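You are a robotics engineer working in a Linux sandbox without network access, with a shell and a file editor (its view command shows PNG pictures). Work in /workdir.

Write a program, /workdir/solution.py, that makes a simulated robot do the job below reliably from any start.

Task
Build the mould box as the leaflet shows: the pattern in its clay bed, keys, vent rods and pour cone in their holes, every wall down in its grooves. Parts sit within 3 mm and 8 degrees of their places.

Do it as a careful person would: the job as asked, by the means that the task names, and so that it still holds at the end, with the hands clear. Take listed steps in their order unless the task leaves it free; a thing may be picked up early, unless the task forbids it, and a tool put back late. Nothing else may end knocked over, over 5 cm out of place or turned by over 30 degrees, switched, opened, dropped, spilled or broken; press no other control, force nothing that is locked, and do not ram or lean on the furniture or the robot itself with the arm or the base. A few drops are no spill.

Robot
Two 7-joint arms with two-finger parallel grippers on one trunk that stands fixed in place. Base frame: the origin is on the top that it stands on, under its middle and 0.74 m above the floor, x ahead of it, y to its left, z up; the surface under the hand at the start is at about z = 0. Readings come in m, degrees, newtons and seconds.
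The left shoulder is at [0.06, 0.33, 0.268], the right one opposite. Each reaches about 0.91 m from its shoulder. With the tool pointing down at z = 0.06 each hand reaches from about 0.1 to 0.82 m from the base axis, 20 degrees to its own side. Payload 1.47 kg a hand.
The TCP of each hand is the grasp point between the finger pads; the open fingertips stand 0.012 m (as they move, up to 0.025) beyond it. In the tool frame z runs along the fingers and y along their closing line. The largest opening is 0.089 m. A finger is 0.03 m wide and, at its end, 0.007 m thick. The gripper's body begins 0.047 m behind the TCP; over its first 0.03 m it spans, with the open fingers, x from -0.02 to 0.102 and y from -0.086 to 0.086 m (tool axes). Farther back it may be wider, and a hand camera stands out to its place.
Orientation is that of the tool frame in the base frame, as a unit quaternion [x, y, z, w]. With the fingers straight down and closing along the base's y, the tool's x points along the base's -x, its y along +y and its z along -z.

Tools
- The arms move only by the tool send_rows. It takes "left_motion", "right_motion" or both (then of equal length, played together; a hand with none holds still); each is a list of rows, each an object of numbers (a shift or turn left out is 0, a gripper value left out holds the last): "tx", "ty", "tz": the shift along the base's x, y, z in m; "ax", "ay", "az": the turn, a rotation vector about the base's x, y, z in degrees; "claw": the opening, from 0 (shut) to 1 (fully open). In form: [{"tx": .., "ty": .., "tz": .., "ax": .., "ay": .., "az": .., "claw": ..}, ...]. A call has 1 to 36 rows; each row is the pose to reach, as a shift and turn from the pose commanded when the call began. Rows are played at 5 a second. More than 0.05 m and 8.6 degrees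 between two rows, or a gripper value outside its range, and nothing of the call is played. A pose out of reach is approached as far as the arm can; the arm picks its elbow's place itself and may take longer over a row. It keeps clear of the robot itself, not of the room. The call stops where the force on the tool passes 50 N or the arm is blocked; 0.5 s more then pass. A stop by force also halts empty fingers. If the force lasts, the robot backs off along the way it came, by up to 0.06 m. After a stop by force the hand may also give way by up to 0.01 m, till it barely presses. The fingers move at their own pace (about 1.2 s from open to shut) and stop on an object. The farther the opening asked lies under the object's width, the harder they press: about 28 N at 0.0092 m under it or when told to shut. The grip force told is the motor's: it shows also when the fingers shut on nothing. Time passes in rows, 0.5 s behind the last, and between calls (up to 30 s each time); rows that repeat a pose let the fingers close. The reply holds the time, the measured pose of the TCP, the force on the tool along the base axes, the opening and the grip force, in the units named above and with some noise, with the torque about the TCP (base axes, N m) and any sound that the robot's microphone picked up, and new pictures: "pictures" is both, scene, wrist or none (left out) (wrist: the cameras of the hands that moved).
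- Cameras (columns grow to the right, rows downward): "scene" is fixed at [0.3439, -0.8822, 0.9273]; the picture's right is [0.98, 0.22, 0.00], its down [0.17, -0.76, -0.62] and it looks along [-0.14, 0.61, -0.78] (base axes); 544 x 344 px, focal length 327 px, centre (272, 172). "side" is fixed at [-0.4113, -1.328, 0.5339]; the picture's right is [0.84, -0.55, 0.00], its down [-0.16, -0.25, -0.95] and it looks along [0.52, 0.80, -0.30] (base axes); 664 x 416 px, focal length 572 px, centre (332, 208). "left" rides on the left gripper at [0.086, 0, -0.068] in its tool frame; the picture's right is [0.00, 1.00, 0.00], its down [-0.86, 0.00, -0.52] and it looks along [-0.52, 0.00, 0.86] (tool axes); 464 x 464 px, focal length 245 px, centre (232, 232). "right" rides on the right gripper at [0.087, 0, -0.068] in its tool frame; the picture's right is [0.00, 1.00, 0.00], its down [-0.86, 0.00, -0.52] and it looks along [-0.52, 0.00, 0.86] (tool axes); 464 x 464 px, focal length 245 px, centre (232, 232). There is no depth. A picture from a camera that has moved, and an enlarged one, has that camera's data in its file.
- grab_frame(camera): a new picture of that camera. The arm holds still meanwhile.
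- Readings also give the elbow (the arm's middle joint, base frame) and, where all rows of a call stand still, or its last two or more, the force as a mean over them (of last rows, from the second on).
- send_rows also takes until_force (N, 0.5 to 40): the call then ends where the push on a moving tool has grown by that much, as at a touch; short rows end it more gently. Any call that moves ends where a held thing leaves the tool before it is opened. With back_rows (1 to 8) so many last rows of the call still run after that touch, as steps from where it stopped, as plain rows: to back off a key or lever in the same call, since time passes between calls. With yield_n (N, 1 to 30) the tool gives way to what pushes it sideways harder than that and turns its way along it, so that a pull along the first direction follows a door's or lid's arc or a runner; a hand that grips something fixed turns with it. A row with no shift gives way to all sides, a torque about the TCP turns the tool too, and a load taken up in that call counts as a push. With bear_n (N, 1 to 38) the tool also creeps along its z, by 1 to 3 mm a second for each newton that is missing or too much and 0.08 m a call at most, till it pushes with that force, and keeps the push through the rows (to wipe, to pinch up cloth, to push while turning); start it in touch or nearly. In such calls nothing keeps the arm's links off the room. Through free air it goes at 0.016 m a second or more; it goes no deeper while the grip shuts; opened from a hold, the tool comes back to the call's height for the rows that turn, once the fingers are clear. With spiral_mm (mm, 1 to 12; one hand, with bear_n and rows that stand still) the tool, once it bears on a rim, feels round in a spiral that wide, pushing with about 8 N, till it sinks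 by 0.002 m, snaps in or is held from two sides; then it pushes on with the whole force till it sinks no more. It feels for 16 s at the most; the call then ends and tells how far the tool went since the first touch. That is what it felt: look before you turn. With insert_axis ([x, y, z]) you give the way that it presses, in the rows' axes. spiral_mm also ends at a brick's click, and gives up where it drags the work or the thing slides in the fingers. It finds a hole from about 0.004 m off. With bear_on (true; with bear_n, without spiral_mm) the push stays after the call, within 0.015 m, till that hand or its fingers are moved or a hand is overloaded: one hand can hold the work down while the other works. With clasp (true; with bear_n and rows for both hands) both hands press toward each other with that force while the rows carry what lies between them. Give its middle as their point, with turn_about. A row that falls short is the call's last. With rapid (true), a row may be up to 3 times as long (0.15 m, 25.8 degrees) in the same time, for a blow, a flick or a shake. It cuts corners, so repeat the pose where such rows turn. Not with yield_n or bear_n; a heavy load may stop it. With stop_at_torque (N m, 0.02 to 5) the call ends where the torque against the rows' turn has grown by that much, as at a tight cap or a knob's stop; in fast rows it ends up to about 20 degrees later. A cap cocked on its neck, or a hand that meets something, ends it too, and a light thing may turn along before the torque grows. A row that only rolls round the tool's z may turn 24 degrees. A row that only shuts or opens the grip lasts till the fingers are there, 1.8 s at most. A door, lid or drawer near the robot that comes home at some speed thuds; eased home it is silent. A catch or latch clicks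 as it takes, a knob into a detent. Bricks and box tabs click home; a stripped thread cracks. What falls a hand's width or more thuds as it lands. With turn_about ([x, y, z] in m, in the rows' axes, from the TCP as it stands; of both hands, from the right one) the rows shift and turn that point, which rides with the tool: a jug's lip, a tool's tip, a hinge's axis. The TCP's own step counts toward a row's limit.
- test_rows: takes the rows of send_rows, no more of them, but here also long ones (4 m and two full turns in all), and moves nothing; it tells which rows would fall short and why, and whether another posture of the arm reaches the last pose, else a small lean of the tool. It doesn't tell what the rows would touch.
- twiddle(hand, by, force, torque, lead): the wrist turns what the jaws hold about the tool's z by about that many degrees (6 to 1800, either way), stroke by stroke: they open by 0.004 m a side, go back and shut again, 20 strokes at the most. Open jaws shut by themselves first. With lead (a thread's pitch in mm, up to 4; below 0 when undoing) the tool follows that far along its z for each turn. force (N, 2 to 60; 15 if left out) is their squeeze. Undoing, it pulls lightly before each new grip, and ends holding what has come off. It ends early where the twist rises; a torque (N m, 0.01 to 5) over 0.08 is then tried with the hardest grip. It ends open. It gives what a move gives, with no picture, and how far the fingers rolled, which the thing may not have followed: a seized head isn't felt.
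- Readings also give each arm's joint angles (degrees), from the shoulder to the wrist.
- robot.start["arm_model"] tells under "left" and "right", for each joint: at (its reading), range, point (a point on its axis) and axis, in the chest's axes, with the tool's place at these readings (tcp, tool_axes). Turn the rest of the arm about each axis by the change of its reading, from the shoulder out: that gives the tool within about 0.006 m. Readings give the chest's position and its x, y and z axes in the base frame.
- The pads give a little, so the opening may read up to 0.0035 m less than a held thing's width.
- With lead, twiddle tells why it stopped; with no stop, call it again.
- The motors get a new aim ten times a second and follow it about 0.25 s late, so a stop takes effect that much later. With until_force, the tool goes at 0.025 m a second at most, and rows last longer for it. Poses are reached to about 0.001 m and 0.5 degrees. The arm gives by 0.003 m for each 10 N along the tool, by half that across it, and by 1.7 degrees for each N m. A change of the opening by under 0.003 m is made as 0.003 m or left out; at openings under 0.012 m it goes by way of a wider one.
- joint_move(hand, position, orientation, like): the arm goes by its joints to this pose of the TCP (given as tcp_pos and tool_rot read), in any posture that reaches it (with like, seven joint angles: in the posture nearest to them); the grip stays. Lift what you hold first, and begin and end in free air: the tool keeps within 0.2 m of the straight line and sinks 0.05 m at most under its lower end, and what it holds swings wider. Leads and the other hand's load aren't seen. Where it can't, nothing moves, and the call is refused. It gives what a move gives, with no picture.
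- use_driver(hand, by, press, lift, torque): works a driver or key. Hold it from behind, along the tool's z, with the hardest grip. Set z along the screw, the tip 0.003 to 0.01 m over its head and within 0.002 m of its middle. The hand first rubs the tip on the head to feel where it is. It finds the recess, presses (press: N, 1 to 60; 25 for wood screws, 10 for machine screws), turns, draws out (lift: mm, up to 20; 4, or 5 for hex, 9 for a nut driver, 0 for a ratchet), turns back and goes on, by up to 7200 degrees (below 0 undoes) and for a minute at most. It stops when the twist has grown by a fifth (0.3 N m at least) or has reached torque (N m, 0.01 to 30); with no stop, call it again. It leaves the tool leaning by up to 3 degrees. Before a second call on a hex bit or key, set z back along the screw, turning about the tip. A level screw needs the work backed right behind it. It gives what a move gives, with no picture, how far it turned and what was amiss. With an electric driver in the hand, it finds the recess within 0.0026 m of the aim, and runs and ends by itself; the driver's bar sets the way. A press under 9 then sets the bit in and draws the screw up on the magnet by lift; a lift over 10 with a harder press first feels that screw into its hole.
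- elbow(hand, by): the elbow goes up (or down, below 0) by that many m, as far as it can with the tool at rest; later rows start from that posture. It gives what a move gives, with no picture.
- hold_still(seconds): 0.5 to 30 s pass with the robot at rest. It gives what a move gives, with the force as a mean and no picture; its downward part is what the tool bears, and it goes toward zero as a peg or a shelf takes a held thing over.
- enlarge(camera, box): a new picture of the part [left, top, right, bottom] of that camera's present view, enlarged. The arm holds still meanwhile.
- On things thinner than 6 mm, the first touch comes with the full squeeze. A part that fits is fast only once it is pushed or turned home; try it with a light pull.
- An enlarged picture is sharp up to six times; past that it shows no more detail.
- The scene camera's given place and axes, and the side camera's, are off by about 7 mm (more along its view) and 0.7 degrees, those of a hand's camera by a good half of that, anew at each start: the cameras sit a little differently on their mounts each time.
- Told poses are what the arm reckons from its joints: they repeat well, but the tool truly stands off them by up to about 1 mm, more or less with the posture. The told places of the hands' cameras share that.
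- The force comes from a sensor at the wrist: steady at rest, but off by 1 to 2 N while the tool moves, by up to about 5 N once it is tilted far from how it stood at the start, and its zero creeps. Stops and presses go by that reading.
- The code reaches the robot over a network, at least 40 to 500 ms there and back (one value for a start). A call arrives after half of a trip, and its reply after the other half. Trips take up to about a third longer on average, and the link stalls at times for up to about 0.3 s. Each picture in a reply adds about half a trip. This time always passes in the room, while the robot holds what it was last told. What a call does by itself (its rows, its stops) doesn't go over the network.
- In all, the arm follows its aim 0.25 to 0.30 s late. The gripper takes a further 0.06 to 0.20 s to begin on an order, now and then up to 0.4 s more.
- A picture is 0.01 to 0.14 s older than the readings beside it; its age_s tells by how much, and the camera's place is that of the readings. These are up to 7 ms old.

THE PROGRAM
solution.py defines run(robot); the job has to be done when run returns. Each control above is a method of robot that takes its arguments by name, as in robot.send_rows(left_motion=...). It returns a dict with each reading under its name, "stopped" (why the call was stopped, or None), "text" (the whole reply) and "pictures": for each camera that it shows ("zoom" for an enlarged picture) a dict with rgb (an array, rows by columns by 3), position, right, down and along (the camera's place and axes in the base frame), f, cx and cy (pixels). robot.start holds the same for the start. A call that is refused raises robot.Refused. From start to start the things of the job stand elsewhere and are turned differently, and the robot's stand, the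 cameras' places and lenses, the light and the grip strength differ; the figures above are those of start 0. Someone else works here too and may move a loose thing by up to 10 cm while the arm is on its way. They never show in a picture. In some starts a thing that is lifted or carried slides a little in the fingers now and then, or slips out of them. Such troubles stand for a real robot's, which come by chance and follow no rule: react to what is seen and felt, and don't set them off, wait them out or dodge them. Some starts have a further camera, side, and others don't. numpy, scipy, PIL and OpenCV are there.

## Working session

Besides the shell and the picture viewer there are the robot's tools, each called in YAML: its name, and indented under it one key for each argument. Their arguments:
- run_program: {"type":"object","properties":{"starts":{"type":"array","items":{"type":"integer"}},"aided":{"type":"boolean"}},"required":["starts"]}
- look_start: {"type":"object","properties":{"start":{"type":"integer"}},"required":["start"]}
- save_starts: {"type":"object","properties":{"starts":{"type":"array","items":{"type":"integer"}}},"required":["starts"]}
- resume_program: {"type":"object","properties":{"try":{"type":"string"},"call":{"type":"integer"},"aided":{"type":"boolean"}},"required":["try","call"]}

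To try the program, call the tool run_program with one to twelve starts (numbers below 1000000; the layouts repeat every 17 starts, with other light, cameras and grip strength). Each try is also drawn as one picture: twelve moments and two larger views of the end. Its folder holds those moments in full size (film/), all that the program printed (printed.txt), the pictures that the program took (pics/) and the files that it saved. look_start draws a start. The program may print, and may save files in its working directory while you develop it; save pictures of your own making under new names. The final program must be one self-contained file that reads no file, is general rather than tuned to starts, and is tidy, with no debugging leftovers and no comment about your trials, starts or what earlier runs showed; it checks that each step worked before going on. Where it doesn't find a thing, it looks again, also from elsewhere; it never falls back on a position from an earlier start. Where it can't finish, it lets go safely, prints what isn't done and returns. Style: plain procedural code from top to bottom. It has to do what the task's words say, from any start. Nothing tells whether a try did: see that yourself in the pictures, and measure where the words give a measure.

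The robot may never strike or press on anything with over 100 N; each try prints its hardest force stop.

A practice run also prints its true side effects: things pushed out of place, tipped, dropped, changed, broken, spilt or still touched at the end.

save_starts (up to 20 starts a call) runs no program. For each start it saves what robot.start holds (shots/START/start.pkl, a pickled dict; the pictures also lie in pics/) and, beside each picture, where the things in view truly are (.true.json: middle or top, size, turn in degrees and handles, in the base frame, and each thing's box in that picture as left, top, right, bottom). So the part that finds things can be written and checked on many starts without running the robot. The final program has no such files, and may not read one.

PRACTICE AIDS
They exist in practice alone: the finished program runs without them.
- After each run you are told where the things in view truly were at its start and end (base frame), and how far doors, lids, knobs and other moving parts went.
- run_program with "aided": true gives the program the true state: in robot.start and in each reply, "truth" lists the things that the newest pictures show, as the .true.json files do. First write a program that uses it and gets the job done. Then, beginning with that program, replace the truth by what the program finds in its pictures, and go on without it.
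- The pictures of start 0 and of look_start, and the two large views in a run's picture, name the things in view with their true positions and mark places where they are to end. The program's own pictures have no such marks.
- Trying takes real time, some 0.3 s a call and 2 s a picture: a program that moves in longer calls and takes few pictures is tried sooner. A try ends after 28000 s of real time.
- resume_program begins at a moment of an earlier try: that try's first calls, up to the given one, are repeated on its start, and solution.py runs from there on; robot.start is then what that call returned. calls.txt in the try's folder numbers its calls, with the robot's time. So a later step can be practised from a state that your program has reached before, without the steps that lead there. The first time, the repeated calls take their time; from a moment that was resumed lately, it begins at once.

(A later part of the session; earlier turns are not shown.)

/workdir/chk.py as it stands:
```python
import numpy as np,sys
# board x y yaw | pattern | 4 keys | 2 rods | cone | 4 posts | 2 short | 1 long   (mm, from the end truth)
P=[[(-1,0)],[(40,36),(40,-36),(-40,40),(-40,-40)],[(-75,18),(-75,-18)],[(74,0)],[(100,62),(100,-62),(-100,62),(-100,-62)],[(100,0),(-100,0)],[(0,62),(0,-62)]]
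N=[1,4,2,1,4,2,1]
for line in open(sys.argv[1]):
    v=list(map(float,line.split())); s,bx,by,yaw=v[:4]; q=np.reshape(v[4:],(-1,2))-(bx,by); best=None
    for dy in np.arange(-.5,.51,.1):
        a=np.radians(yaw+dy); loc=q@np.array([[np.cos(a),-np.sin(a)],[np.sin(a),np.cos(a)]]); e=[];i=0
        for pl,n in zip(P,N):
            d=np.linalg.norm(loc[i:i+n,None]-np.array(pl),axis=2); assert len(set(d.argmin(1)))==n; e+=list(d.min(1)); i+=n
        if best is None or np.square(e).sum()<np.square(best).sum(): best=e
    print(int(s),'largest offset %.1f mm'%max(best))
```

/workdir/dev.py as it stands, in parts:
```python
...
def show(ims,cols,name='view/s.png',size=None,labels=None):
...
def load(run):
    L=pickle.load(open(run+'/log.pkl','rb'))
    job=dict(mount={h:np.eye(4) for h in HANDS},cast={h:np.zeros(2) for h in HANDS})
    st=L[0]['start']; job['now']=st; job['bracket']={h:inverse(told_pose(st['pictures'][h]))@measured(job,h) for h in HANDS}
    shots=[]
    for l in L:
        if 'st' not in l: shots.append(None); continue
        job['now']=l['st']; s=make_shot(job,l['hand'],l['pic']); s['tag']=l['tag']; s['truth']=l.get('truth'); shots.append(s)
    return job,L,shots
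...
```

run_program:
  starts: [220,221,222,223,224,225,226,227,228,229]

```text
start 220: the program ran to its end; ended at 972 s after 641 calls; force stops 0; side effects: none; picture: runs/032_start220/film.png
truly, at the start (base frame, m): moulding board middle [0.37, -0.011, 0.026], turned -10.0 degrees; small bottle pattern middle [0.406, -0.304, 0.028], turned 167.0 degrees; mould key middle [0.414, -0.158, 0.015], turned -98.0 degrees; mould key middle [0.507, -0.186, 0.015], turned 44.0 degrees; mould key middle [0.154, -0.036, 0.015], turned -167.0 degrees; mould key middle [0.367, -0.179, 0.015], turned -52.0 degrees; vent rod middle [0.283, -0.275, 0.036], turned -84.0 degrees; vent rod middle [0.287, -0.32, 0.036], turned -84.0 degrees; pour cone middle [0.216, -0.21, 0.029], turned -27.0 degrees; corner post middle [0.159, -0.082, 0.044], turned -119.0 degrees; corner post middle [0.522, 0.382, 0.044], turned 13.0 degrees; corner post middle [0.5, 0.3, 0.044], turned 9.0 degrees; corner post middle [0.481, 0.152, 0.044], turned -130.0 degrees; short box wall middle [0.252, 0.264, 0.042], turned -101.0 degrees; short box wall middle [0.289, 0.257, 0.042], turned -101.0 degrees; long box wall middle [0.326, 0.25, 0.042], turned -101.0 degrees
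truly, at the end (base frame, m): moulding board middle [0.37, -0.011, 0.026], turned -10.0 degrees; small bottle pattern middle [0.368, -0.011, 0.051], turned -99.0 degrees; mould key middle [0.415, 0.017, 0.055], turned -47.0 degrees; mould key middle [0.337, 0.035, 0.055], turned 64.0 degrees; mould key middle [0.324, -0.044, 0.055], turned -177.0 degrees; mould key middle [0.404, -0.053, 0.055], turned -2.0 degrees; vent rod middle [0.293, -0.017, 0.068], turned 10.0 degrees; vent rod middle [0.299, 0.018, 0.068], turned -28.0 degrees; pour cone middle [0.443, -0.024, 0.069], turned -36.0 degrees; corner post middle [0.458, -0.089, 0.054], turned 80.0 degrees; corner post middle [0.26, -0.056, 0.054], turned -10.0 degrees; corner post middle [0.281, 0.066, 0.054], turned -99.0 degrees; corner post middle [0.479, 0.033, 0.054], turned 170.0 degrees; short box wall middle [0.468, -0.029, 0.06], turned -100.0 degrees; short box wall middle [0.271, 0.005, 0.06], turned -100.0 degrees; long box wall middle [0.359, -0.073, 0.06], turned -10.0 degrees
post: the left arm was stopped (left hand): the held thing left the tool; the commanded pose is now the measured one; looking again
The mould box is built.

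start 221: the program ran to its end; ended at 1295 s after 757 calls; force stops 0; side effects: none; picture: runs/032_start221/film.png
truly, at the start (base frame, m): moulding board middle [0.277, -0.216, 0.026], turned -41.0 degrees; small bottle pattern middle [0.39, -0.444, 0.028], turned -174.0 degrees; mould key middle [0.451, -0.451, 0.015], turned -174.0 degrees; mould key middle [0.395, -0.602, 0.015], turned -19.0 degrees; mould key middle [0.02, -0.433, 0.015], turned -48.0 degrees; mould key middle [0.167, -0.527, 0.015], turned 87.0 degrees; vent rod middle [0.296, -0.41, 0.036], turned -90.0 degrees; vent rod middle [0.296, -0.455, 0.036], turned -90.0 degrees; pour cone middle [0.131, -0.439, 0.029], turned 47.0 degrees; corner post middle [0.37, 0.265, 0.044], turned 113.0 degrees; corner post middle [0.397, 0.171, 0.044], turned -152.0 degrees; corner post middle [0.461, 0.138, 0.044], turned 91.0 degrees; corner post middle [0.387, 0.077, 0.044], turned 9.0 degrees; short box wall middle [0.113, 0.085, 0.042], turned -113.0 degrees; short box wall middle [0.148, 0.07, 0.042], turned -113.0 degrees; long box wall middle [0.183, 0.055, 0.042], turned -113.0 degrees
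truly, at the end (base frame, m): moulding board middle [0.277, -0.216, 0.026], turned -41.0 degrees; small bottle pattern middle [0.276, -0.215, 0.051], turned 49.0 degrees; mould key middle [0.33, -0.216, 0.055], turned -169.0 degrees; mould key middle [0.273, -0.16, 0.055], turned 90.0 degrees; mould key middle [0.221, -0.22, 0.055], turned 106.0 degrees; mould key middle [0.284, -0.27, 0.055], turned -165.0 degrees; vent rod middle [0.231, -0.154, 0.068], turned -56.0 degrees; vent rod middle [0.208, -0.181, 0.068], turned 19.0 degrees; pour cone middle [0.333, -0.265, 0.069], turned 125.0 degrees; corner post middle [0.16, -0.198, 0.054], turned -40.0 degrees; corner post middle [0.241, -0.104, 0.054], turned -131.0 degrees; corner post middle [0.393, -0.234, 0.054], turned 140.0 degrees; corner post middle [0.312, -0.329, 0.054], turned 49.0 degrees; short box wall middle [0.353, -0.281, 0.06], turned -130.0 degrees; short box wall middle [0.201, -0.151, 0.06], turned -131.0 degrees; long box wall middle [0.237, -0.264, 0.06], turned 139.0 degrees
key: the fingers missed the key; looking again
The mould box is built.

start 222: the program ran to its end; ended at 1023 s after 629 calls; force stops 0; side effects: none; picture: runs/032_start222/film.png
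truly, at the start (base frame, m): moulding board middle [0.356, -0.043, 0.026], turned -88.0 degrees; small bottle pattern middle [0.395, -0.326, 0.028], turned 165.0 degrees; mould key middle [0.312, -0.393, 0.007], turned -111.0 degrees; mould key middle [0.427, -0.472, 0.015], turned -70.0 degrees; mould key middle [0.379, -0.204, 0.015], turned -146.0 degrees; mould key middle [0.149, -0.136, 0.015], turned 155.0 degrees; vent rod middle [0.291, -0.295, 0.036], turned -103.0 degrees; vent rod middle [0.281, -0.339, 0.036], turned -103.0 degrees; pour cone middle [0.346, -0.443, 0.029], turned -175.0 degrees; corner post middle [0.514, 0.248, 0.044], turned 0.0 degrees; corner post middle [0.225, 0.008, 0.044], turned 93.0 degrees; corner post middle [0.354, 0.397, 0.044], turned -159.0 degrees; corner post middle [0.571, 0.332, 0.044], turned 93.0 degrees; short box wall middle [0.187, 0.232, 0.042], turned -68.0 degrees; short box wall middle [0.222, 0.246, 0.042], turned -68.0 degrees; long box wall middle [0.257, 0.261, 0.042], turned -68.0 degrees
truly, at the end (base frame, m): moulding board middle [0.357, -0.043, 0.026], turned -88.0 degrees; small bottle pattern middle [0.356, -0.042, 0.051], turned -178.0 degrees; mould key middle [0.395, -0.002, 0.055], turned -129.0 degrees; mould key middle [0.316, -0.004, 0.055], turned -54.0 degrees; mould key middle [0.394, -0.081, 0.055], turned 171.0 degrees; mould key middle [0.322, -0.083, 0.055], turned 97.0 degrees; vent rod middle [0.373, 0.033, 0.068], turned -147.0 degrees; vent rod middle [0.336, 0.031, 0.068], turned -73.0 degrees; pour cone middle [0.359, -0.117, 0.069], turned -129.0 degrees; corner post middle [0.292, 0.055, 0.054], turned -88.0 degrees; corner post middle [0.297, -0.145, 0.054], turned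 2.0 degrees; corner post middle [0.422, -0.141, 0.054], turned 92.0 degrees; corner post middle [0.416, 0.059, 0.054], turned -178.0 degrees; short box wall middle [0.359, -0.143, 0.06], turned 2.0 degrees; short box wall middle [0.354, 0.057, 0.06], turned 2.0 degrees; long box wall middle [0.419, -0.042, 0.06], turned -89.0 degrees
The mould box is built.

start 223: the program ran to its end; ended at 1065 s after 677 calls; force stops 0; side effects: none; picture: runs/032_start223/film.png
truly, at the start (base frame, m): moulding board middle [0.228, -0.142, 0.026], turned -3.0 degrees; small bottle pattern middle [0.341, -0.459, 0.028], turned -166.0 degrees; mould key middle [0.297, -0.587, 0.015], turned -93.0 degrees; mould key middle [0.257, -0.31, 0.015], turned 176.0 degrees; mould key middle [0.43, -0.187, 0.015], turned -180.0 degrees; mould key middle [0.346, -0.319, 0.015], turned 71.0 degrees; vent rod middle [0.212, -0.387, 0.036], turned -78.0 degrees; vent rod middle [0.222, -0.431, 0.036], turned -78.0 degrees; pour cone middle [0.038, -0.436, 0.029], turned -87.0 degrees; corner post middle [0.087, 0.056, 0.044], turned -134.0 degrees; corner post middle [0.397, -0.134, 0.044], turned -98.0 degrees; corner post middle [0.407, 0.016, 0.044], turned -50.0 degrees; corner post middle [0.421, 0.244, 0.044], turned 5.0 degrees; short box wall middle [0.203, 0.142, 0.042], turned -111.0 degrees; short box wall middle [0.239, 0.128, 0.042], turned -111.0 degrees; long box wall middle [0.274, 0.115, 0.042], turned -111.0 degrees
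truly, at the end (base frame, m): moulding board middle [0.228, -0.142, 0.026], turned -3.0 degrees; small bottle pattern middle [0.227, -0.142, 0.051], turned 87.0 degrees; mould key middle [0.186, -0.179, 0.055], turned 39.0 degrees; mould key middle [0.266, -0.18, 0.055], turned -144.0 degrees; mould key middle [0.27, -0.108, 0.055], turned -33.0 degrees; mould key middle [0.191, -0.1, 0.055], turned 158.0 degrees; vent rod middle [0.153, -0.155, 0.068], turned -36.0 degrees; vent rod middle [0.155, -0.119, 0.068], turned -67.0 degrees; pour cone middle [0.302, -0.147, 0.069], turned 59.0 degrees; corner post middle [0.132, -0.074, 0.054], turned -93.0 degrees; corner post middle [0.332, -0.086, 0.054], turned 176.0 degrees; corner post middle [0.325, -0.21, 0.054], turned 87.0 degrees; corner post middle [0.125, -0.198, 0.054], turned -3.0 degrees; short box wall middle [0.129, -0.136, 0.06], turned -93.0 degrees; short box wall middle [0.328, -0.148, 0.06], turned -93.0 degrees; long box wall middle [0.225, -0.204, 0.06], turned 176.0 degrees
cone: the cone is not to be seen; looking again
The mould box is built.

start 224: the program ran to its end; ended at 953 s after 586 calls; force stops 0; side effects: none; picture: runs/032_start224/film.png
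truly, at the start (base frame, m): moulding board middle [0.337, -0.176, 0.026], turned -88.0 degrees; small bottle pattern middle [0.433, -0.383, 0.028], turned -171.0 degrees; mould key middle [0.203, -0.293, 0.015], turned 95.0 degrees; mould key middle [0.484, -0.154, 0.015], turned -25.0 degrees; mould key middle [0.431, -0.523, 0.015], turned -83.0 degrees; vent rod middle [0.346, -0.36, 0.036], turned -90.0 degrees; vent rod middle [0.346, -0.405, 0.036], turned -90.0 degrees; pour cone middle [0.512, -0.361, 0.029], turned 115.0 degrees; corner post middle [0.513, -0.104, 0.044], turned -58.0 degrees; corner post middle [0.127, -0.122, 0.044], turned 88.0 degrees; corner post middle [0.462, 0.227, 0.044], turned 175.0 degrees; corner post middle [0.52, -0.026, 0.044], turned 102.0 degrees; short box wall middle [0.205, 0.114, 0.042], turned -115.0 degrees; short box wall middle [0.24, 0.098, 0.042], turned -115.0 degrees; long box wall middle [0.274, 0.082, 0.042], turned -115.0 degrees; long box wall middle [0.309, 0.066, 0.042], turned -115.0 degrees
truly, at the end (base frame, m): moulding board middle [0.337, -0.176, 0.026], turned -88.0 degrees; small bottle pattern middle [0.337, -0.174, 0.051], turned 1.0 degrees; mould key middle [0.303, -0.217, 0.055], turned 127.0 degrees; mould key middle [0.374, -0.214, 0.055], turned -113.0 degrees; mould key middle [0.376, -0.135, 0.055], turned -97.0 degrees; mould key middle [0.296, -0.137, 0.055], turned -52.0 degrees; vent rod middle [0.316, -0.102, 0.068], turned -59.0 degrees; vent rod middle [0.353, -0.101, 0.068], turned -104.0 degrees; pour cone middle [0.339, -0.25, 0.069], turned 161.0 degrees; corner post middle [0.272, -0.078, 0.054], turned -88.0 degrees; corner post middle [0.278, -0.278, 0.054],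 turned 2.0 degrees; corner post middle [0.396, -0.074, 0.054], turned -179.0 degrees; corner post middle [0.402, -0.274, 0.054], turned 92.0 degrees; short box wall middle [0.34, -0.276, 0.06], turned -178.0 degrees; short box wall middle [0.335, -0.075, 0.06], turned 2.0 degrees; long box wall middle [0.399, -0.174, 0.06], turned -88.0 degrees
The mould box is built.

start 225: the program ran to its end; ended at 3665 s after 2143 calls; force stops 0; side effects: none; picture: runs/032_start225/film.png
truly, at the start (base frame, m): moulding board middle [0.343, -0.118, 0.026], turned -105.0 degrees; small bottle pattern middle [0.479, -0.357, 0.028], turned 163.0 degrees; mould key middle [0.415, -0.462, 0.015], turned 35.0 degrees; mould key middle [0.5, -0.136, 0.015], turned 154.0 degrees; mould key middle [0.383, -0.421, 0.015], turned -37.0 degrees; mould key middle [0.184, -0.224, 0.015], turned 149.0 degrees; vent rod middle [0.346, -0.31, 0.036], turned -90.0 degrees; vent rod middle [0.346, -0.355, 0.036], turned -90.0 degrees; pour cone middle [0.27, -0.523, 0.029], turned -159.0 degrees; corner post middle [0.609, 0.275, 0.044], turned 16.0 degrees; corner post middle [0.424, 0.311, 0.044], turned -91.0 degrees; corner post middle [0.317, 0.094, 0.044], turned -174.0 degrees; corner post middle [0.488, 0.292, 0.044], turned -176.0 degrees; short box wall middle [0.276, 0.228, 0.042], turned -92.0 degrees; short box wall middle [0.314, 0.227, 0.042], turned -92.0 degrees; long box wall middle [0.352, 0.225, 0.042], turned -92.0 degrees
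truly, at the end (base frame, m): moulding board middle [0.343, -0.118, 0.026], turned -105.0 degrees; small bottle pattern middle [0.46, 0.079, 0.059], turned 126.0 degrees; mould key middle [0.298, -0.147, 0.055], turned 96.0 degrees; mould key middle [0.315, -0.069, 0.055], turned 169.0 degrees; mould key middle [0.368, -0.166, 0.055], turned -7.0 degrees; mould key middle [0.393, -0.09, 0.055], turned 109.0 degrees; vent rod middle [0.345, -0.041, 0.068], turned -44.0 degrees; vent rod middle [0.38, -0.05, 0.068], turned -45.0 degrees; pour cone middle [0.324, -0.19, 0.069], turned 66.0 degrees; corner post middle [0.377, -0.231, 0.054], turned 75.0 degrees; corner post middle [0.257, -0.199, 0.054], turned -15.0 degrees; corner post middle [0.429, -0.038, 0.054], turned 165.0 degrees; corner post middle [0.309, -0.006, 0.054], turned -105.0 degrees; short box wall middle [0.318, -0.215, 0.06], turned -15.0 degrees; short box wall middle [0.369, -0.022, 0.06], turned -15.0 degrees; long box wall middle [0.402, -0.134, 0.06], turned -105.0 degrees
pattern: the right arm was stopped in row 4 (right hand): the held thing left the tool; the commanded pose is now the measured one; looking again
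pattern: the pattern is not where it was; looking again
pattern: the pattern is not where it was; looking again
pattern: the pattern is not where it was; looking again
key: the right arm was stopped in row 3 (right hand): the held thing left the tool; the commanded pose is now the measured one; looking again
cone: the right arm was stopped in row 4 (right hand): the held thing left the tool; the commanded pose is now the measured one; looking again
pattern: the pattern is not where it was; looking again
pattern: the pattern is not where it was; looking again
pattern: the pattern is not where it was; looking again
pattern: the pattern is not where it was; looking again
Not in place: 1 x pattern

start 226: the program ran to its end; ended at 1300 s after 906 calls; force stops 0; side effects: none; picture: runs/032_start226/film.png
truly, at the start (base frame, m): moulding board middle [0.334, 0.12, 0.026], turned 75.0 degrees; small bottle pattern middle [0.314, -0.17, 0.028], turned -156.0 degrees; mould key middle [0.488, -0.009, 0.015], turned -4.0 degrees; mould key middle [0.118, 0.032, 0.015], turned -136.0 degrees; mould key middle [0.385, -0.07, 0.015], turned -122.0 degrees; mould key middle [0.463, -0.071, 0.015], turned 50.0 degrees; vent rod middle [0.212, -0.123, 0.036], turned -126.0 degrees; vent rod middle [0.185, -0.159, 0.036], turned -126.0 degrees; pour cone middle [0.186, -0.314, 0.029], turned 88.0 degrees; corner post middle [0.589, 0.357, 0.044], turned -37.0 degrees; corner post middle [0.4, 0.395, 0.044], turned 21.0 degrees; corner post middle [0.471, 0.446, 0.044], turned 170.0 degrees; corner post middle [0.413, 0.328, 0.044], turned -95.0 degrees; short box wall middle [0.229, 0.381, 0.042], turned -73.0 degrees; short box wall middle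 [0.265, 0.392, 0.042], turned -73.0 degrees; long box wall middle [0.302, 0.403, 0.042], turned -73.0 degrees
truly, at the end (base frame, m): moulding board middle [0.334, 0.12, 0.026], turned 75.0 degrees; small bottle pattern middle [0.333, 0.119, 0.051], turned 164.0 degrees; mould key middle [0.309, 0.167, 0.055], turned 41.0 degrees; mould key middle [0.285, 0.091, 0.055], turned -74.0 degrees; mould key middle [0.379, 0.149, 0.055], turned -92.0 degrees; mould key middle [0.362, 0.071, 0.055], turned 80.0 degrees; vent rod middle [0.331, 0.043, 0.068], turned -173.0 degrees; vent rod middle [0.297, 0.052, 0.068], turned -53.0 degrees; pour cone middle [0.353, 0.191, 0.069], turned 73.0 degrees; corner post middle [0.368, 0.007, 0.054], turned 75.0 degrees; corner post middle [0.248, 0.039, 0.054], turned -15.0 degrees; corner post middle [0.42, 0.2, 0.054], turned 165.0 degrees; corner post middle [0.299, 0.232, 0.054], turned -15.0 degrees; short box wall middle [0.36, 0.216, 0.06], turned 165.0 degrees; short box wall middle [0.308, 0.022, 0.06], turned -15.0 degrees; long box wall middle [0.273, 0.136, 0.06], turned -105.0 degrees
post: the left arm was stopped (left hand): the held thing left the tool; the commanded pose is now the measured one; looking again
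post: the post is not where it was; looking again
The mould box is built.

start 227: the program ran to its end; ended at 1240 s after 894 calls; force stops 0; side effects: none; picture: runs/032_start227/film.png
truly, at the start (base frame, m): moulding board middle [0.333, -0.038, 0.026], turned -101.0 degrees; small bottle pattern middle [0.401, -0.303, 0.028], turned 160.0 degrees; mould key middle [0.551, -0.335, 0.015], turned 139.0 degrees; mould key middle [0.467, -0.471, 0.015], turned -49.0 degrees; mould key middle [0.319, -0.495, 0.015], turned -131.0 degrees; mould key middle [0.117, -0.416, 0.015], turned -68.0 degrees; vent rod middle [0.299, -0.244, 0.036], turned -99.0 degrees; vent rod middle [0.292, -0.288, 0.036], turned -99.0 degrees; pour cone middle [0.521, -0.08, 0.029], turned -157.0 degrees; corner post middle [0.413, 0.291, 0.044], turned -5.0 degrees; corner post middle [0.644, 0.278, 0.044], turned -49.0 degrees; corner post middle [0.418, 0.223, 0.044], turned -53.0 degrees; corner post middle [0.441, 0.168, 0.044], turned 62.0 degrees; short box wall middle [0.154, 0.22, 0.042], turned -72.0 degrees; short box wall middle [0.191, 0.231, 0.042], turned -72.0 degrees; long box wall middle [0.227, 0.243, 0.042], turned -72.0 degrees
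truly, at the end (base frame, m): moulding board middle [0.333, -0.038, 0.026], turned -101.0 degrees; small bottle pattern middle [0.333, -0.037, 0.051], turned 169.0 degrees; mould key middle [0.361, -0.084, 0.055], turned 128.0 degrees; mould key middle [0.379, -0.007, 0.055], turned -45.0 degrees; mould key middle [0.302, 0.008, 0.055], turned -112.0 degrees; mould key middle [0.29, -0.071, 0.055], turned 25.0 degrees; vent rod middle [0.365, 0.032, 0.068], turned 34.0 degrees; vent rod middle [0.329, 0.039, 0.068], turned -93.0 degrees; pour cone middle [0.319, -0.111, 0.069], turned -153.0 degrees; corner post middle [0.253, -0.126, 0.054], turned -11.0 degrees; corner post middle [0.413, 0.048, 0.054], turned 169.0 degrees; corner post middle [0.291, 0.071, 0.054], turned -99.0 degrees; corner post middle [0.375, -0.148, 0.054], turned 80.0 degrees; short box wall middle [0.315, -0.137, 0.06], turned -11.0 degrees; short box wall middle [0.353, 0.06, 0.06], turned -11.0 degrees; long box wall middle [0.393, -0.05, 0.06], turned -101.0 degrees
rod: the right arm was stopped in row 4 (right hand): the held thing left the tool; the commanded pose is now the measured one; looking again
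long wall: the left arm was stopped in row 5 (left hand): the held thing left the tool; the commanded pose is now the measured one; looking again
long wall: the left arm was stopped in row 5 (left hand): the held thing left the tool; the commanded pose is now the measured one; looking again
The mould box is built.

start 228: the program ran to its end; ended at 1498 s after 1008 calls; force stops 0; side effects: none; picture: runs/032_start228/film.png
truly, at the start (base frame, m): moulding board middle [0.351, -0.134, 0.026], turned 169.0 degrees; small bottle pattern middle [0.382, -0.33, 0.028], turned -158.0 degrees; mould key middle [0.145, -0.194, 0.015], turned -45.0 degrees; mould key middle [0.432, -0.427, 0.015], turned -106.0 degrees; mould key middle [0.478, -0.327, 0.015], turned -109.0 degrees; mould key middle [0.176, -0.268, 0.015], turned -140.0 degrees; vent rod middle [0.296, -0.31, 0.036], turned -90.0 degrees; vent rod middle [0.296, -0.355, 0.036], turned -90.0 degrees; pour cone middle [0.24, -0.523, 0.029], turned 30.0 degrees; corner post middle [0.526, 0.304, 0.044], turned 149.0 degrees; corner post middle [0.102, 0.068, 0.044], turned -75.0 degrees; corner post middle [0.398, 0.023, 0.044], turned -138.0 degrees; corner post middle [0.466, 0.125, 0.044], turned 35.0 degrees; short box wall middle [0.212, 0.147, 0.042], turned -89.0 degrees; short box wall middle [0.25, 0.148, 0.042], turned -89.0 degrees; long box wall middle [0.288, 0.149, 0.042], turned -89.0 degrees
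truly, at the end (base frame, m): moulding board middle [0.351, -0.134, 0.026], turned 170.0 degrees; small bottle pattern middle [0.352, -0.134, 0.051], turned -101.0 degrees; mould key middle [0.306, -0.162, 0.055], turned -70.0 degrees; mould key middle [0.398, -0.102, 0.055], turned -11.0 degrees; mould key middle [0.319, -0.092, 0.055], turned -89.0 degrees; mould key middle [0.383, -0.18, 0.055], turned -49.0 degrees; vent rod middle [0.421, -0.166, 0.068], turned -41.0 degrees; vent rod middle [0.428, -0.13, 0.068], turned 20.0 degrees; pour cone middle [0.279, -0.121, 0.069], turned 124.0 degrees; corner post middle [0.438, -0.213, 0.054], turned 79.0 degrees; corner post middle [0.264, -0.055, 0.054], turned -101.0 degrees; corner post middle [0.461, -0.092, 0.054], turned 170.0 degrees; corner post middle [0.241, -0.177, 0.054], turned -11.0 degrees; short box wall middle [0.253, -0.117, 0.06], turned -101.0 degrees; short box wall middle [0.45, -0.153, 0.06], turned -101.0 degrees; long box wall middle [0.34, -0.196, 0.06], turned -10.0 degrees
key: the fingers missed the key; looking again
post: the left arm fell short; looking again
post: the left arm fell short; looking again
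The mould box is built.

start 229: the program ran to its end; ended at 1360 s after 826 calls; force stops 0; side effects: none; picture: runs/032_start229/film.png
truly, at the start (base frame, m): moulding board middle [0.343, 0.071, 0.026], turned -79.0 degrees; small bottle pattern middle [0.497, -0.205, 0.028], turned -179.0 degrees; mould key middle [0.237, -0.21, 0.015], turned 81.0 degrees; mould key middle [0.109, -0.189, 0.015], turned -104.0 degrees; mould key middle [0.214, -0.099, 0.015], turned 173.0 degrees; mould key middle [0.198, -0.192, 0.015], turned -127.0 degrees; vent rod middle [0.362, -0.154, 0.036], turned -92.0 degrees; vent rod middle [0.361, -0.199, 0.036], turned -92.0 degrees; pour cone middle [0.239, -0.413, 0.029], turned 57.0 degrees; corner post middle [0.389, 0.47, 0.044], turned 153.0 degrees; corner post middle [0.508, 0.083, 0.044], turned -98.0 degrees; corner post middle [0.659, 0.333, 0.044], turned 17.0 degrees; corner post middle [0.487, 0.264, 0.044], turned -89.0 degrees; short box wall middle [0.186, 0.312, 0.042], turned -67.0 degrees; short box wall middle [0.221, 0.327, 0.042], turned -67.0 degrees; long box wall middle [0.255, 0.342, 0.042], turned -67.0 degrees
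truly, at the end (base frame, m): moulding board middle [0.343, 0.071, 0.026], turned -79.0 degrees; small bottle pattern middle [0.343, 0.073, 0.051], turned -169.0 degrees; mould key middle [0.375, 0.118, 0.055], turned 65.0 degrees; mould key middle [0.297, 0.103, 0.055], turned -168.0 degrees; mould key middle [0.387, 0.039, 0.055], turned 124.0 degrees; mould key middle [0.315, 0.026, 0.055], turned -116.0 degrees; vent rod middle [0.347, 0.148, 0.068], turned -141.0 degrees; vent rod middle [0.312, 0.142, 0.068], turned -81.0 degrees; pour cone middle [0.357, -0.001, 0.069], turned 157.0 degrees; corner post middle [0.386, 0.181, 0.054], turned -170.0 degrees; corner post middle [0.302, -0.039, 0.054], turned 11.0 degrees; corner post middle [0.424, -0.015, 0.054], turned 101.0 degrees; corner post middle [0.264, 0.158, 0.054], turned -79.0 degrees; short box wall middle [0.363, -0.026, 0.06], turned -169.0 degrees; short box wall middle [0.325, 0.17, 0.06], turned 11.0 degrees; long box wall middle [0.405, 0.082, 0.06], turned -79.0 degrees
post: the left arm was stopped in row 1 (left hand): the held thing left the tool; the commanded pose is now the measured one; looking again
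short wall: the left arm was stopped in row 5 (left hand): the held thing left the tool; the commanded pose is now the measured one; looking again
The mould box is built.
```

```bash
cd /workdir && cat > e032.txt <<'E'
220 370 -11 -10 368 -11 415 17 337 35 324 -44 404 -53 293 -17 299 18 443 -24 458 -89 260 -56 281 66 479 33 468 -29 271 5 359 -73
221 277 -216 -41 276 -215 330 -216 273 -160 221 -220 284 -270 231 -154 208 -181 333 -265 160 -198 241 -104 393 -234 312 -329 353 -281 201 -151 237 -264
222 357 -43 -88 356 -42 395 -2 316 -4 394 -81 322 -83 373 33 336 31 359 -117 292 55 297 -145 422 -141 416 59 359 -143 354 57 419 -42
223 228 -142 -3 227 -142 186 -179 266 -180 270 -108 191 -100 153 -155 155 -119 302 -147 132 -74 332 -86 325 -210 125 -198 129 -136 328 -148 225 -204
224 337 -176 -88 337 -174 303 -217 374 -214 376 -135 296 -137 316 -102 353 -101 339 -250 272 -78 278 -278 396 -74 402 -274 340 -276 335 -75 399 -174
226 334 120 75 333 119 309 167 285 91 379 149 362 71 331 43 297 52 353 191 368 7 248 39 420 200 299 232 360 216 308 22 273 136
227 333 -38 -101 333 -37 361 -84 379 -7 302 8 290 -71 365 32 329 39 319 -111 253 -126 413 48 291 71 375 -148 315 -137 353 60 393 -50
228 351 -134 170 352 -134 306 -162 398 -102 319 -92 383 -180 421 -166 428 -130 279 -121 438 -213 264 -55 461 -92 241 -177 253 -117 450 -153 340 -196
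229 343 71 -79 343 73 375 118 297 103 387 39 315 26 347 148 312 142 357 -1 386 181 302 -39 424 -15 264 158 363 -26 325 170 405 82
E
python3 chk.py e032.txt; sed -i "s/job=dict(mount={h:np.eye(4) for h in HANDS},/job=dict(offset={h:np.zeros(3) for h in HANDS},mount={h:np.eye(4) for h in HANDS},/" t37.py; OMP_NUM_THREADS=1 python3 t37.py 032 e032.txt; ls runs/032_start225 ; ls runs/032_start225/pics | head -90 | tr '\n' ' '
```

```text
220 largest offset 1.5 mm
221 largest offset 1.5 mm
222 largest offset 1.0 mm
223 largest offset 1.1 mm
224 largest offset 1.4 mm
226 largest offset 1.4 mm
227 largest offset 1.4 mm
228 largest offset 1.3 mm
229 largest offset 1.8 mm
220 short +1.1 mm 0.1 deg (q 0.96) +1.1 mm 0.1 deg (q 0.82) | long +0.7 mm 0.2 deg (q 0.98) +0.6 mm 0.1 deg (q 0.92)
221 short +0.8 mm 0.1 deg (q 0.95) +0.5 mm 0.8 deg (q 0.88) | long +0.6 mm 0.0 deg (q 0.98) +1.3 mm 0.3 deg (q 0.96)
222 short +0.9 mm 0.1 deg (q 0.97) +0.7 mm 0.4 deg (q 0.92) | long +0.9 mm 0.4 deg (q 0.92) +0.9 mm 0.6 deg (q 0.86)
223 short +0.7 mm 0.2 deg (q 0.95) +0.7 mm 0.4 deg (q 0.85) | long +0.9 mm 0.0 deg (q 0.96) +1.1 mm 0.3 deg (q 0.96)
224 short +2.4 mm 0.3 deg (q 0.68) +0.7 mm 0.2 deg (q 0.96) | long +0.7 mm 0.6 deg (q 0.95) +1.0 mm 0.6 deg (q 0.86)
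226 short +0.7 mm 0.4 deg (q 0.94) +0.5 mm 0.1 deg (q 0.97) | long +0.8 mm 0.7 deg (q 0.92) +0.9 mm 0.5 deg (q 0.98)
227 short +0.8 mm 0.1 deg (q 0.95) +0.6 mm 0.1 deg (q 0.91) | long +0.8 mm 0.8 deg (q 0.94) +0.9 mm 0.2 deg (q 0.92)
228 short +0.8 mm 0.2 deg (q 0.84) +0.7 mm 0.1 deg (q 0.97) | long +0.6 mm 0.1 deg (q 0.97) +0.7 mm 0.1 deg (q 0.97)
229 short +1.2 mm 0.1 deg (q 0.96) +1.0 mm 0.5 deg (q 0.92) | long +0.6 mm 0.1 deg (q 0.93) +0.8 mm 0.0 deg (q 0.88)
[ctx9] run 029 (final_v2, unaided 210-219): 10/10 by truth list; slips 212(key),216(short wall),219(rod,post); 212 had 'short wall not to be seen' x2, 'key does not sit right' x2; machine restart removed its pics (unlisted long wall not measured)
[ctx9] solution.py is TEMPORARILY dev build (restore: python3 build.py); rerunning 212, 206 for logs
[ctx9] run 030 aided: 212 FAILED (short wall in rack at (.186,.312) not found), 206 ok
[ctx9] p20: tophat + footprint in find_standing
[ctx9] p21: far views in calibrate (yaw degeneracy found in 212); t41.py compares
calls.txt
film
film.png
pics
printed.txt
solution.py
000_left.json 000_left.png 000_right.json 000_right.png 000_scene.json 000_scene.png 000_side.json 000_side.png 001_left.json 001_left.png 002_right.json 002_right.png 015_left.json 015_left.png 019_left.json 019_left.png 024_left.json 024_left.png 029_left.json 029_left.png 034_left.json 034_left.png 039_left.json 039_left.png 044_left.json 044_left.png 049_left.json 049_left.png 056_right.json 056_right.png 061_right.json 061_right.png 066_right.json 066_right.png 070_right.json 070_right.png 075_right.json 075_right.png 079_right.json 079_right.png 084_right.json 084_right.png 089_right.json 089_right.png 094_right.json 094_right.png 1000_right.json 1000_right.png 1005_right.json 1005_right.png 1009_right.json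 1009_right.png 100_right.json 100_right.png 1013_right.json 1013_right.png 1017_right.json 1017_right.png 1021_right.json 1021_right.png 1025_right.json 1025_right.png 1029_right.json 1029_right.png 1033_right.json 1033_right.png 1038_right.json 1038_right.png 1043_right.json 1043_right.png 1053_left.json 1053_left.png 1058_left.json 1058_left.png 1063_left.json 1063_left.png 106_right.json 106_right.png 1073_right.json 1073_right.png 1074_zoom.json 1074_zoom.png 1083_right.json 1083_right.png 1084_zoom.json 1084_zoom.png 1089_right.json 1089_right.png 1095_right.json 1095_right.png 
```

```bash
cd /workdir
cat > t51.py <<'E'
from dev import *
import re
d=sys.argv[1]; a,b=map(int,sys.argv[2:4])
fs=sorted(glob.glob(d+'/pics/*.png'),key=lambda f:int(re.findall(r'/(\d+)_',f)[-1]))
print([f.split('/')[-1][:-4] for f in fs if 'zoom' in f][:40])
fs=[f for f in fs if a<=int(re.findall(r'/(\d+)_',f)[-1])<=b]
show([np.asarray(Image.open(f).convert('RGB')) for f in fs],5,size=290,labels=[f.split('/')[-1][:-4] for f in fs])
E
python3 t51.py runs/032_start225 170 300
```

```text
['144_zoom', '276_zoom', '283_zoom', '289_zoom', '308_zoom', '319_zoom', '326_zoom', '332_zoom', '342_zoom', '349_zoom', '357_zoom', '364_zoom', '370_zoom', '376_zoom', '387_zoom', '393_zoom', '452_zoom', '462_zoom', '476_zoom', '483_zoom', '489_zoom', '500_zoom', '510_zoom', '517_zoom', '523_zoom', '534_zoom', '653_zoom', '659_zoom', '670_zoom', '789_zoom', '795_zoom', '806_zoom', '925_zoom', '935_zoom', '948_zoom', '1074_zoom', '1084_zoom', '1096_zoom', '1106_zoom', '1118_zoom']
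```

View /workdir/view/s.png

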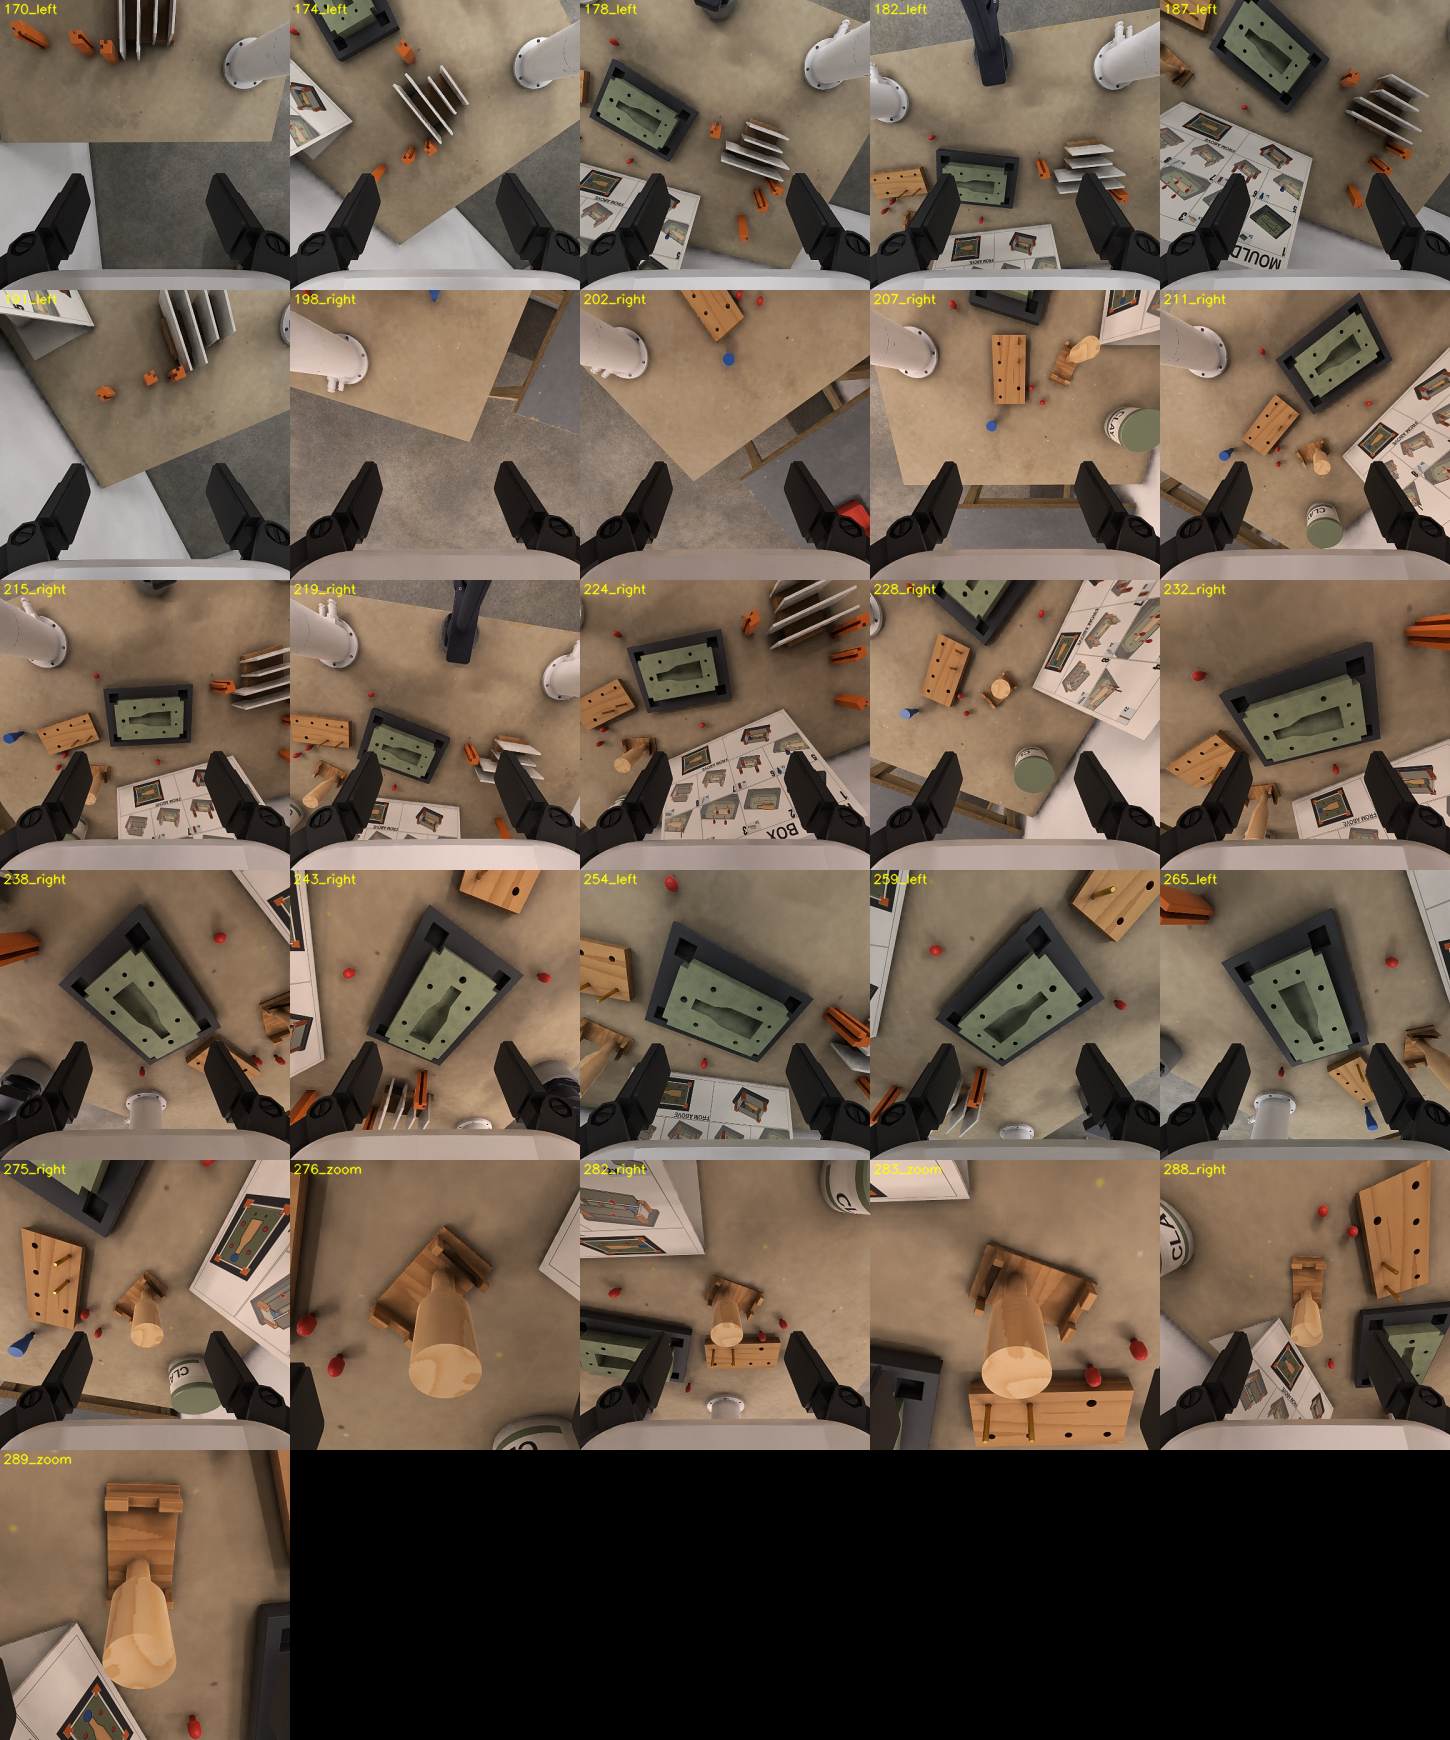

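```bash
cd /workdir && sed -i 's/^fs=\[f for f in fs if a<=/fs=[f for f in fs if (len(sys.argv)<5 or sys.argv[4] in f) and a<=/' t51.py && python3 t51.py runs/032_start225 300 810 zoom >/dev/null; sed -n '300,345p' runs/032_start225/calls.txt | cut -c1-150
```

```text
300 480.7 s send_rows
301 481.0 s grab_frame
302 481.4 s enlarge
303 481.8 s test_rows
304 482.8 s send_rows
305 485.8 s joint_move
306 487.2 s send_rows
307 487.5 s grab_frame
308 487.9 s enlarge
309 494.3 s test_rows
310 494.6 s test_rows
311 494.9 s test_rows
312 496.5 s send_rows
313 498.5 s joint_move
314 503.2 s send_rows
315 503.5 s grab_frame
316 503.9 s enlarge
317 504.5 s test_rows
318 505.9 s send_rows
319 509.7 s joint_move
320 511.2 s send_rows
321 511.5 s grab_frame
322 511.9 s enlarge
323 512.4 s test_rows
324 513.4 s send_rows
325 516.2 s joint_move
326 517.6 s send_rows
327 517.8 s grab_frame
328 518.2 s enlarge
329 518.6 s test_rows
330 519.6 s send_rows
331 522.6 s joint_move
332 524.0 s send_rows
333 524.3 s grab_frame
334 524.7 s enlarge
335 532.7 s test_rows
336 533.0 s test_rows
337 533.3 s test_rows
338 533.6 s test_rows
339 533.9 s test_rows
340 534.9 s send_rows
341 537.8 s joint_move
342 539.2 s send_rows
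343 539.4 s grab_frame
344 539.9 s enlarge
345 540.3 s test_rows
```

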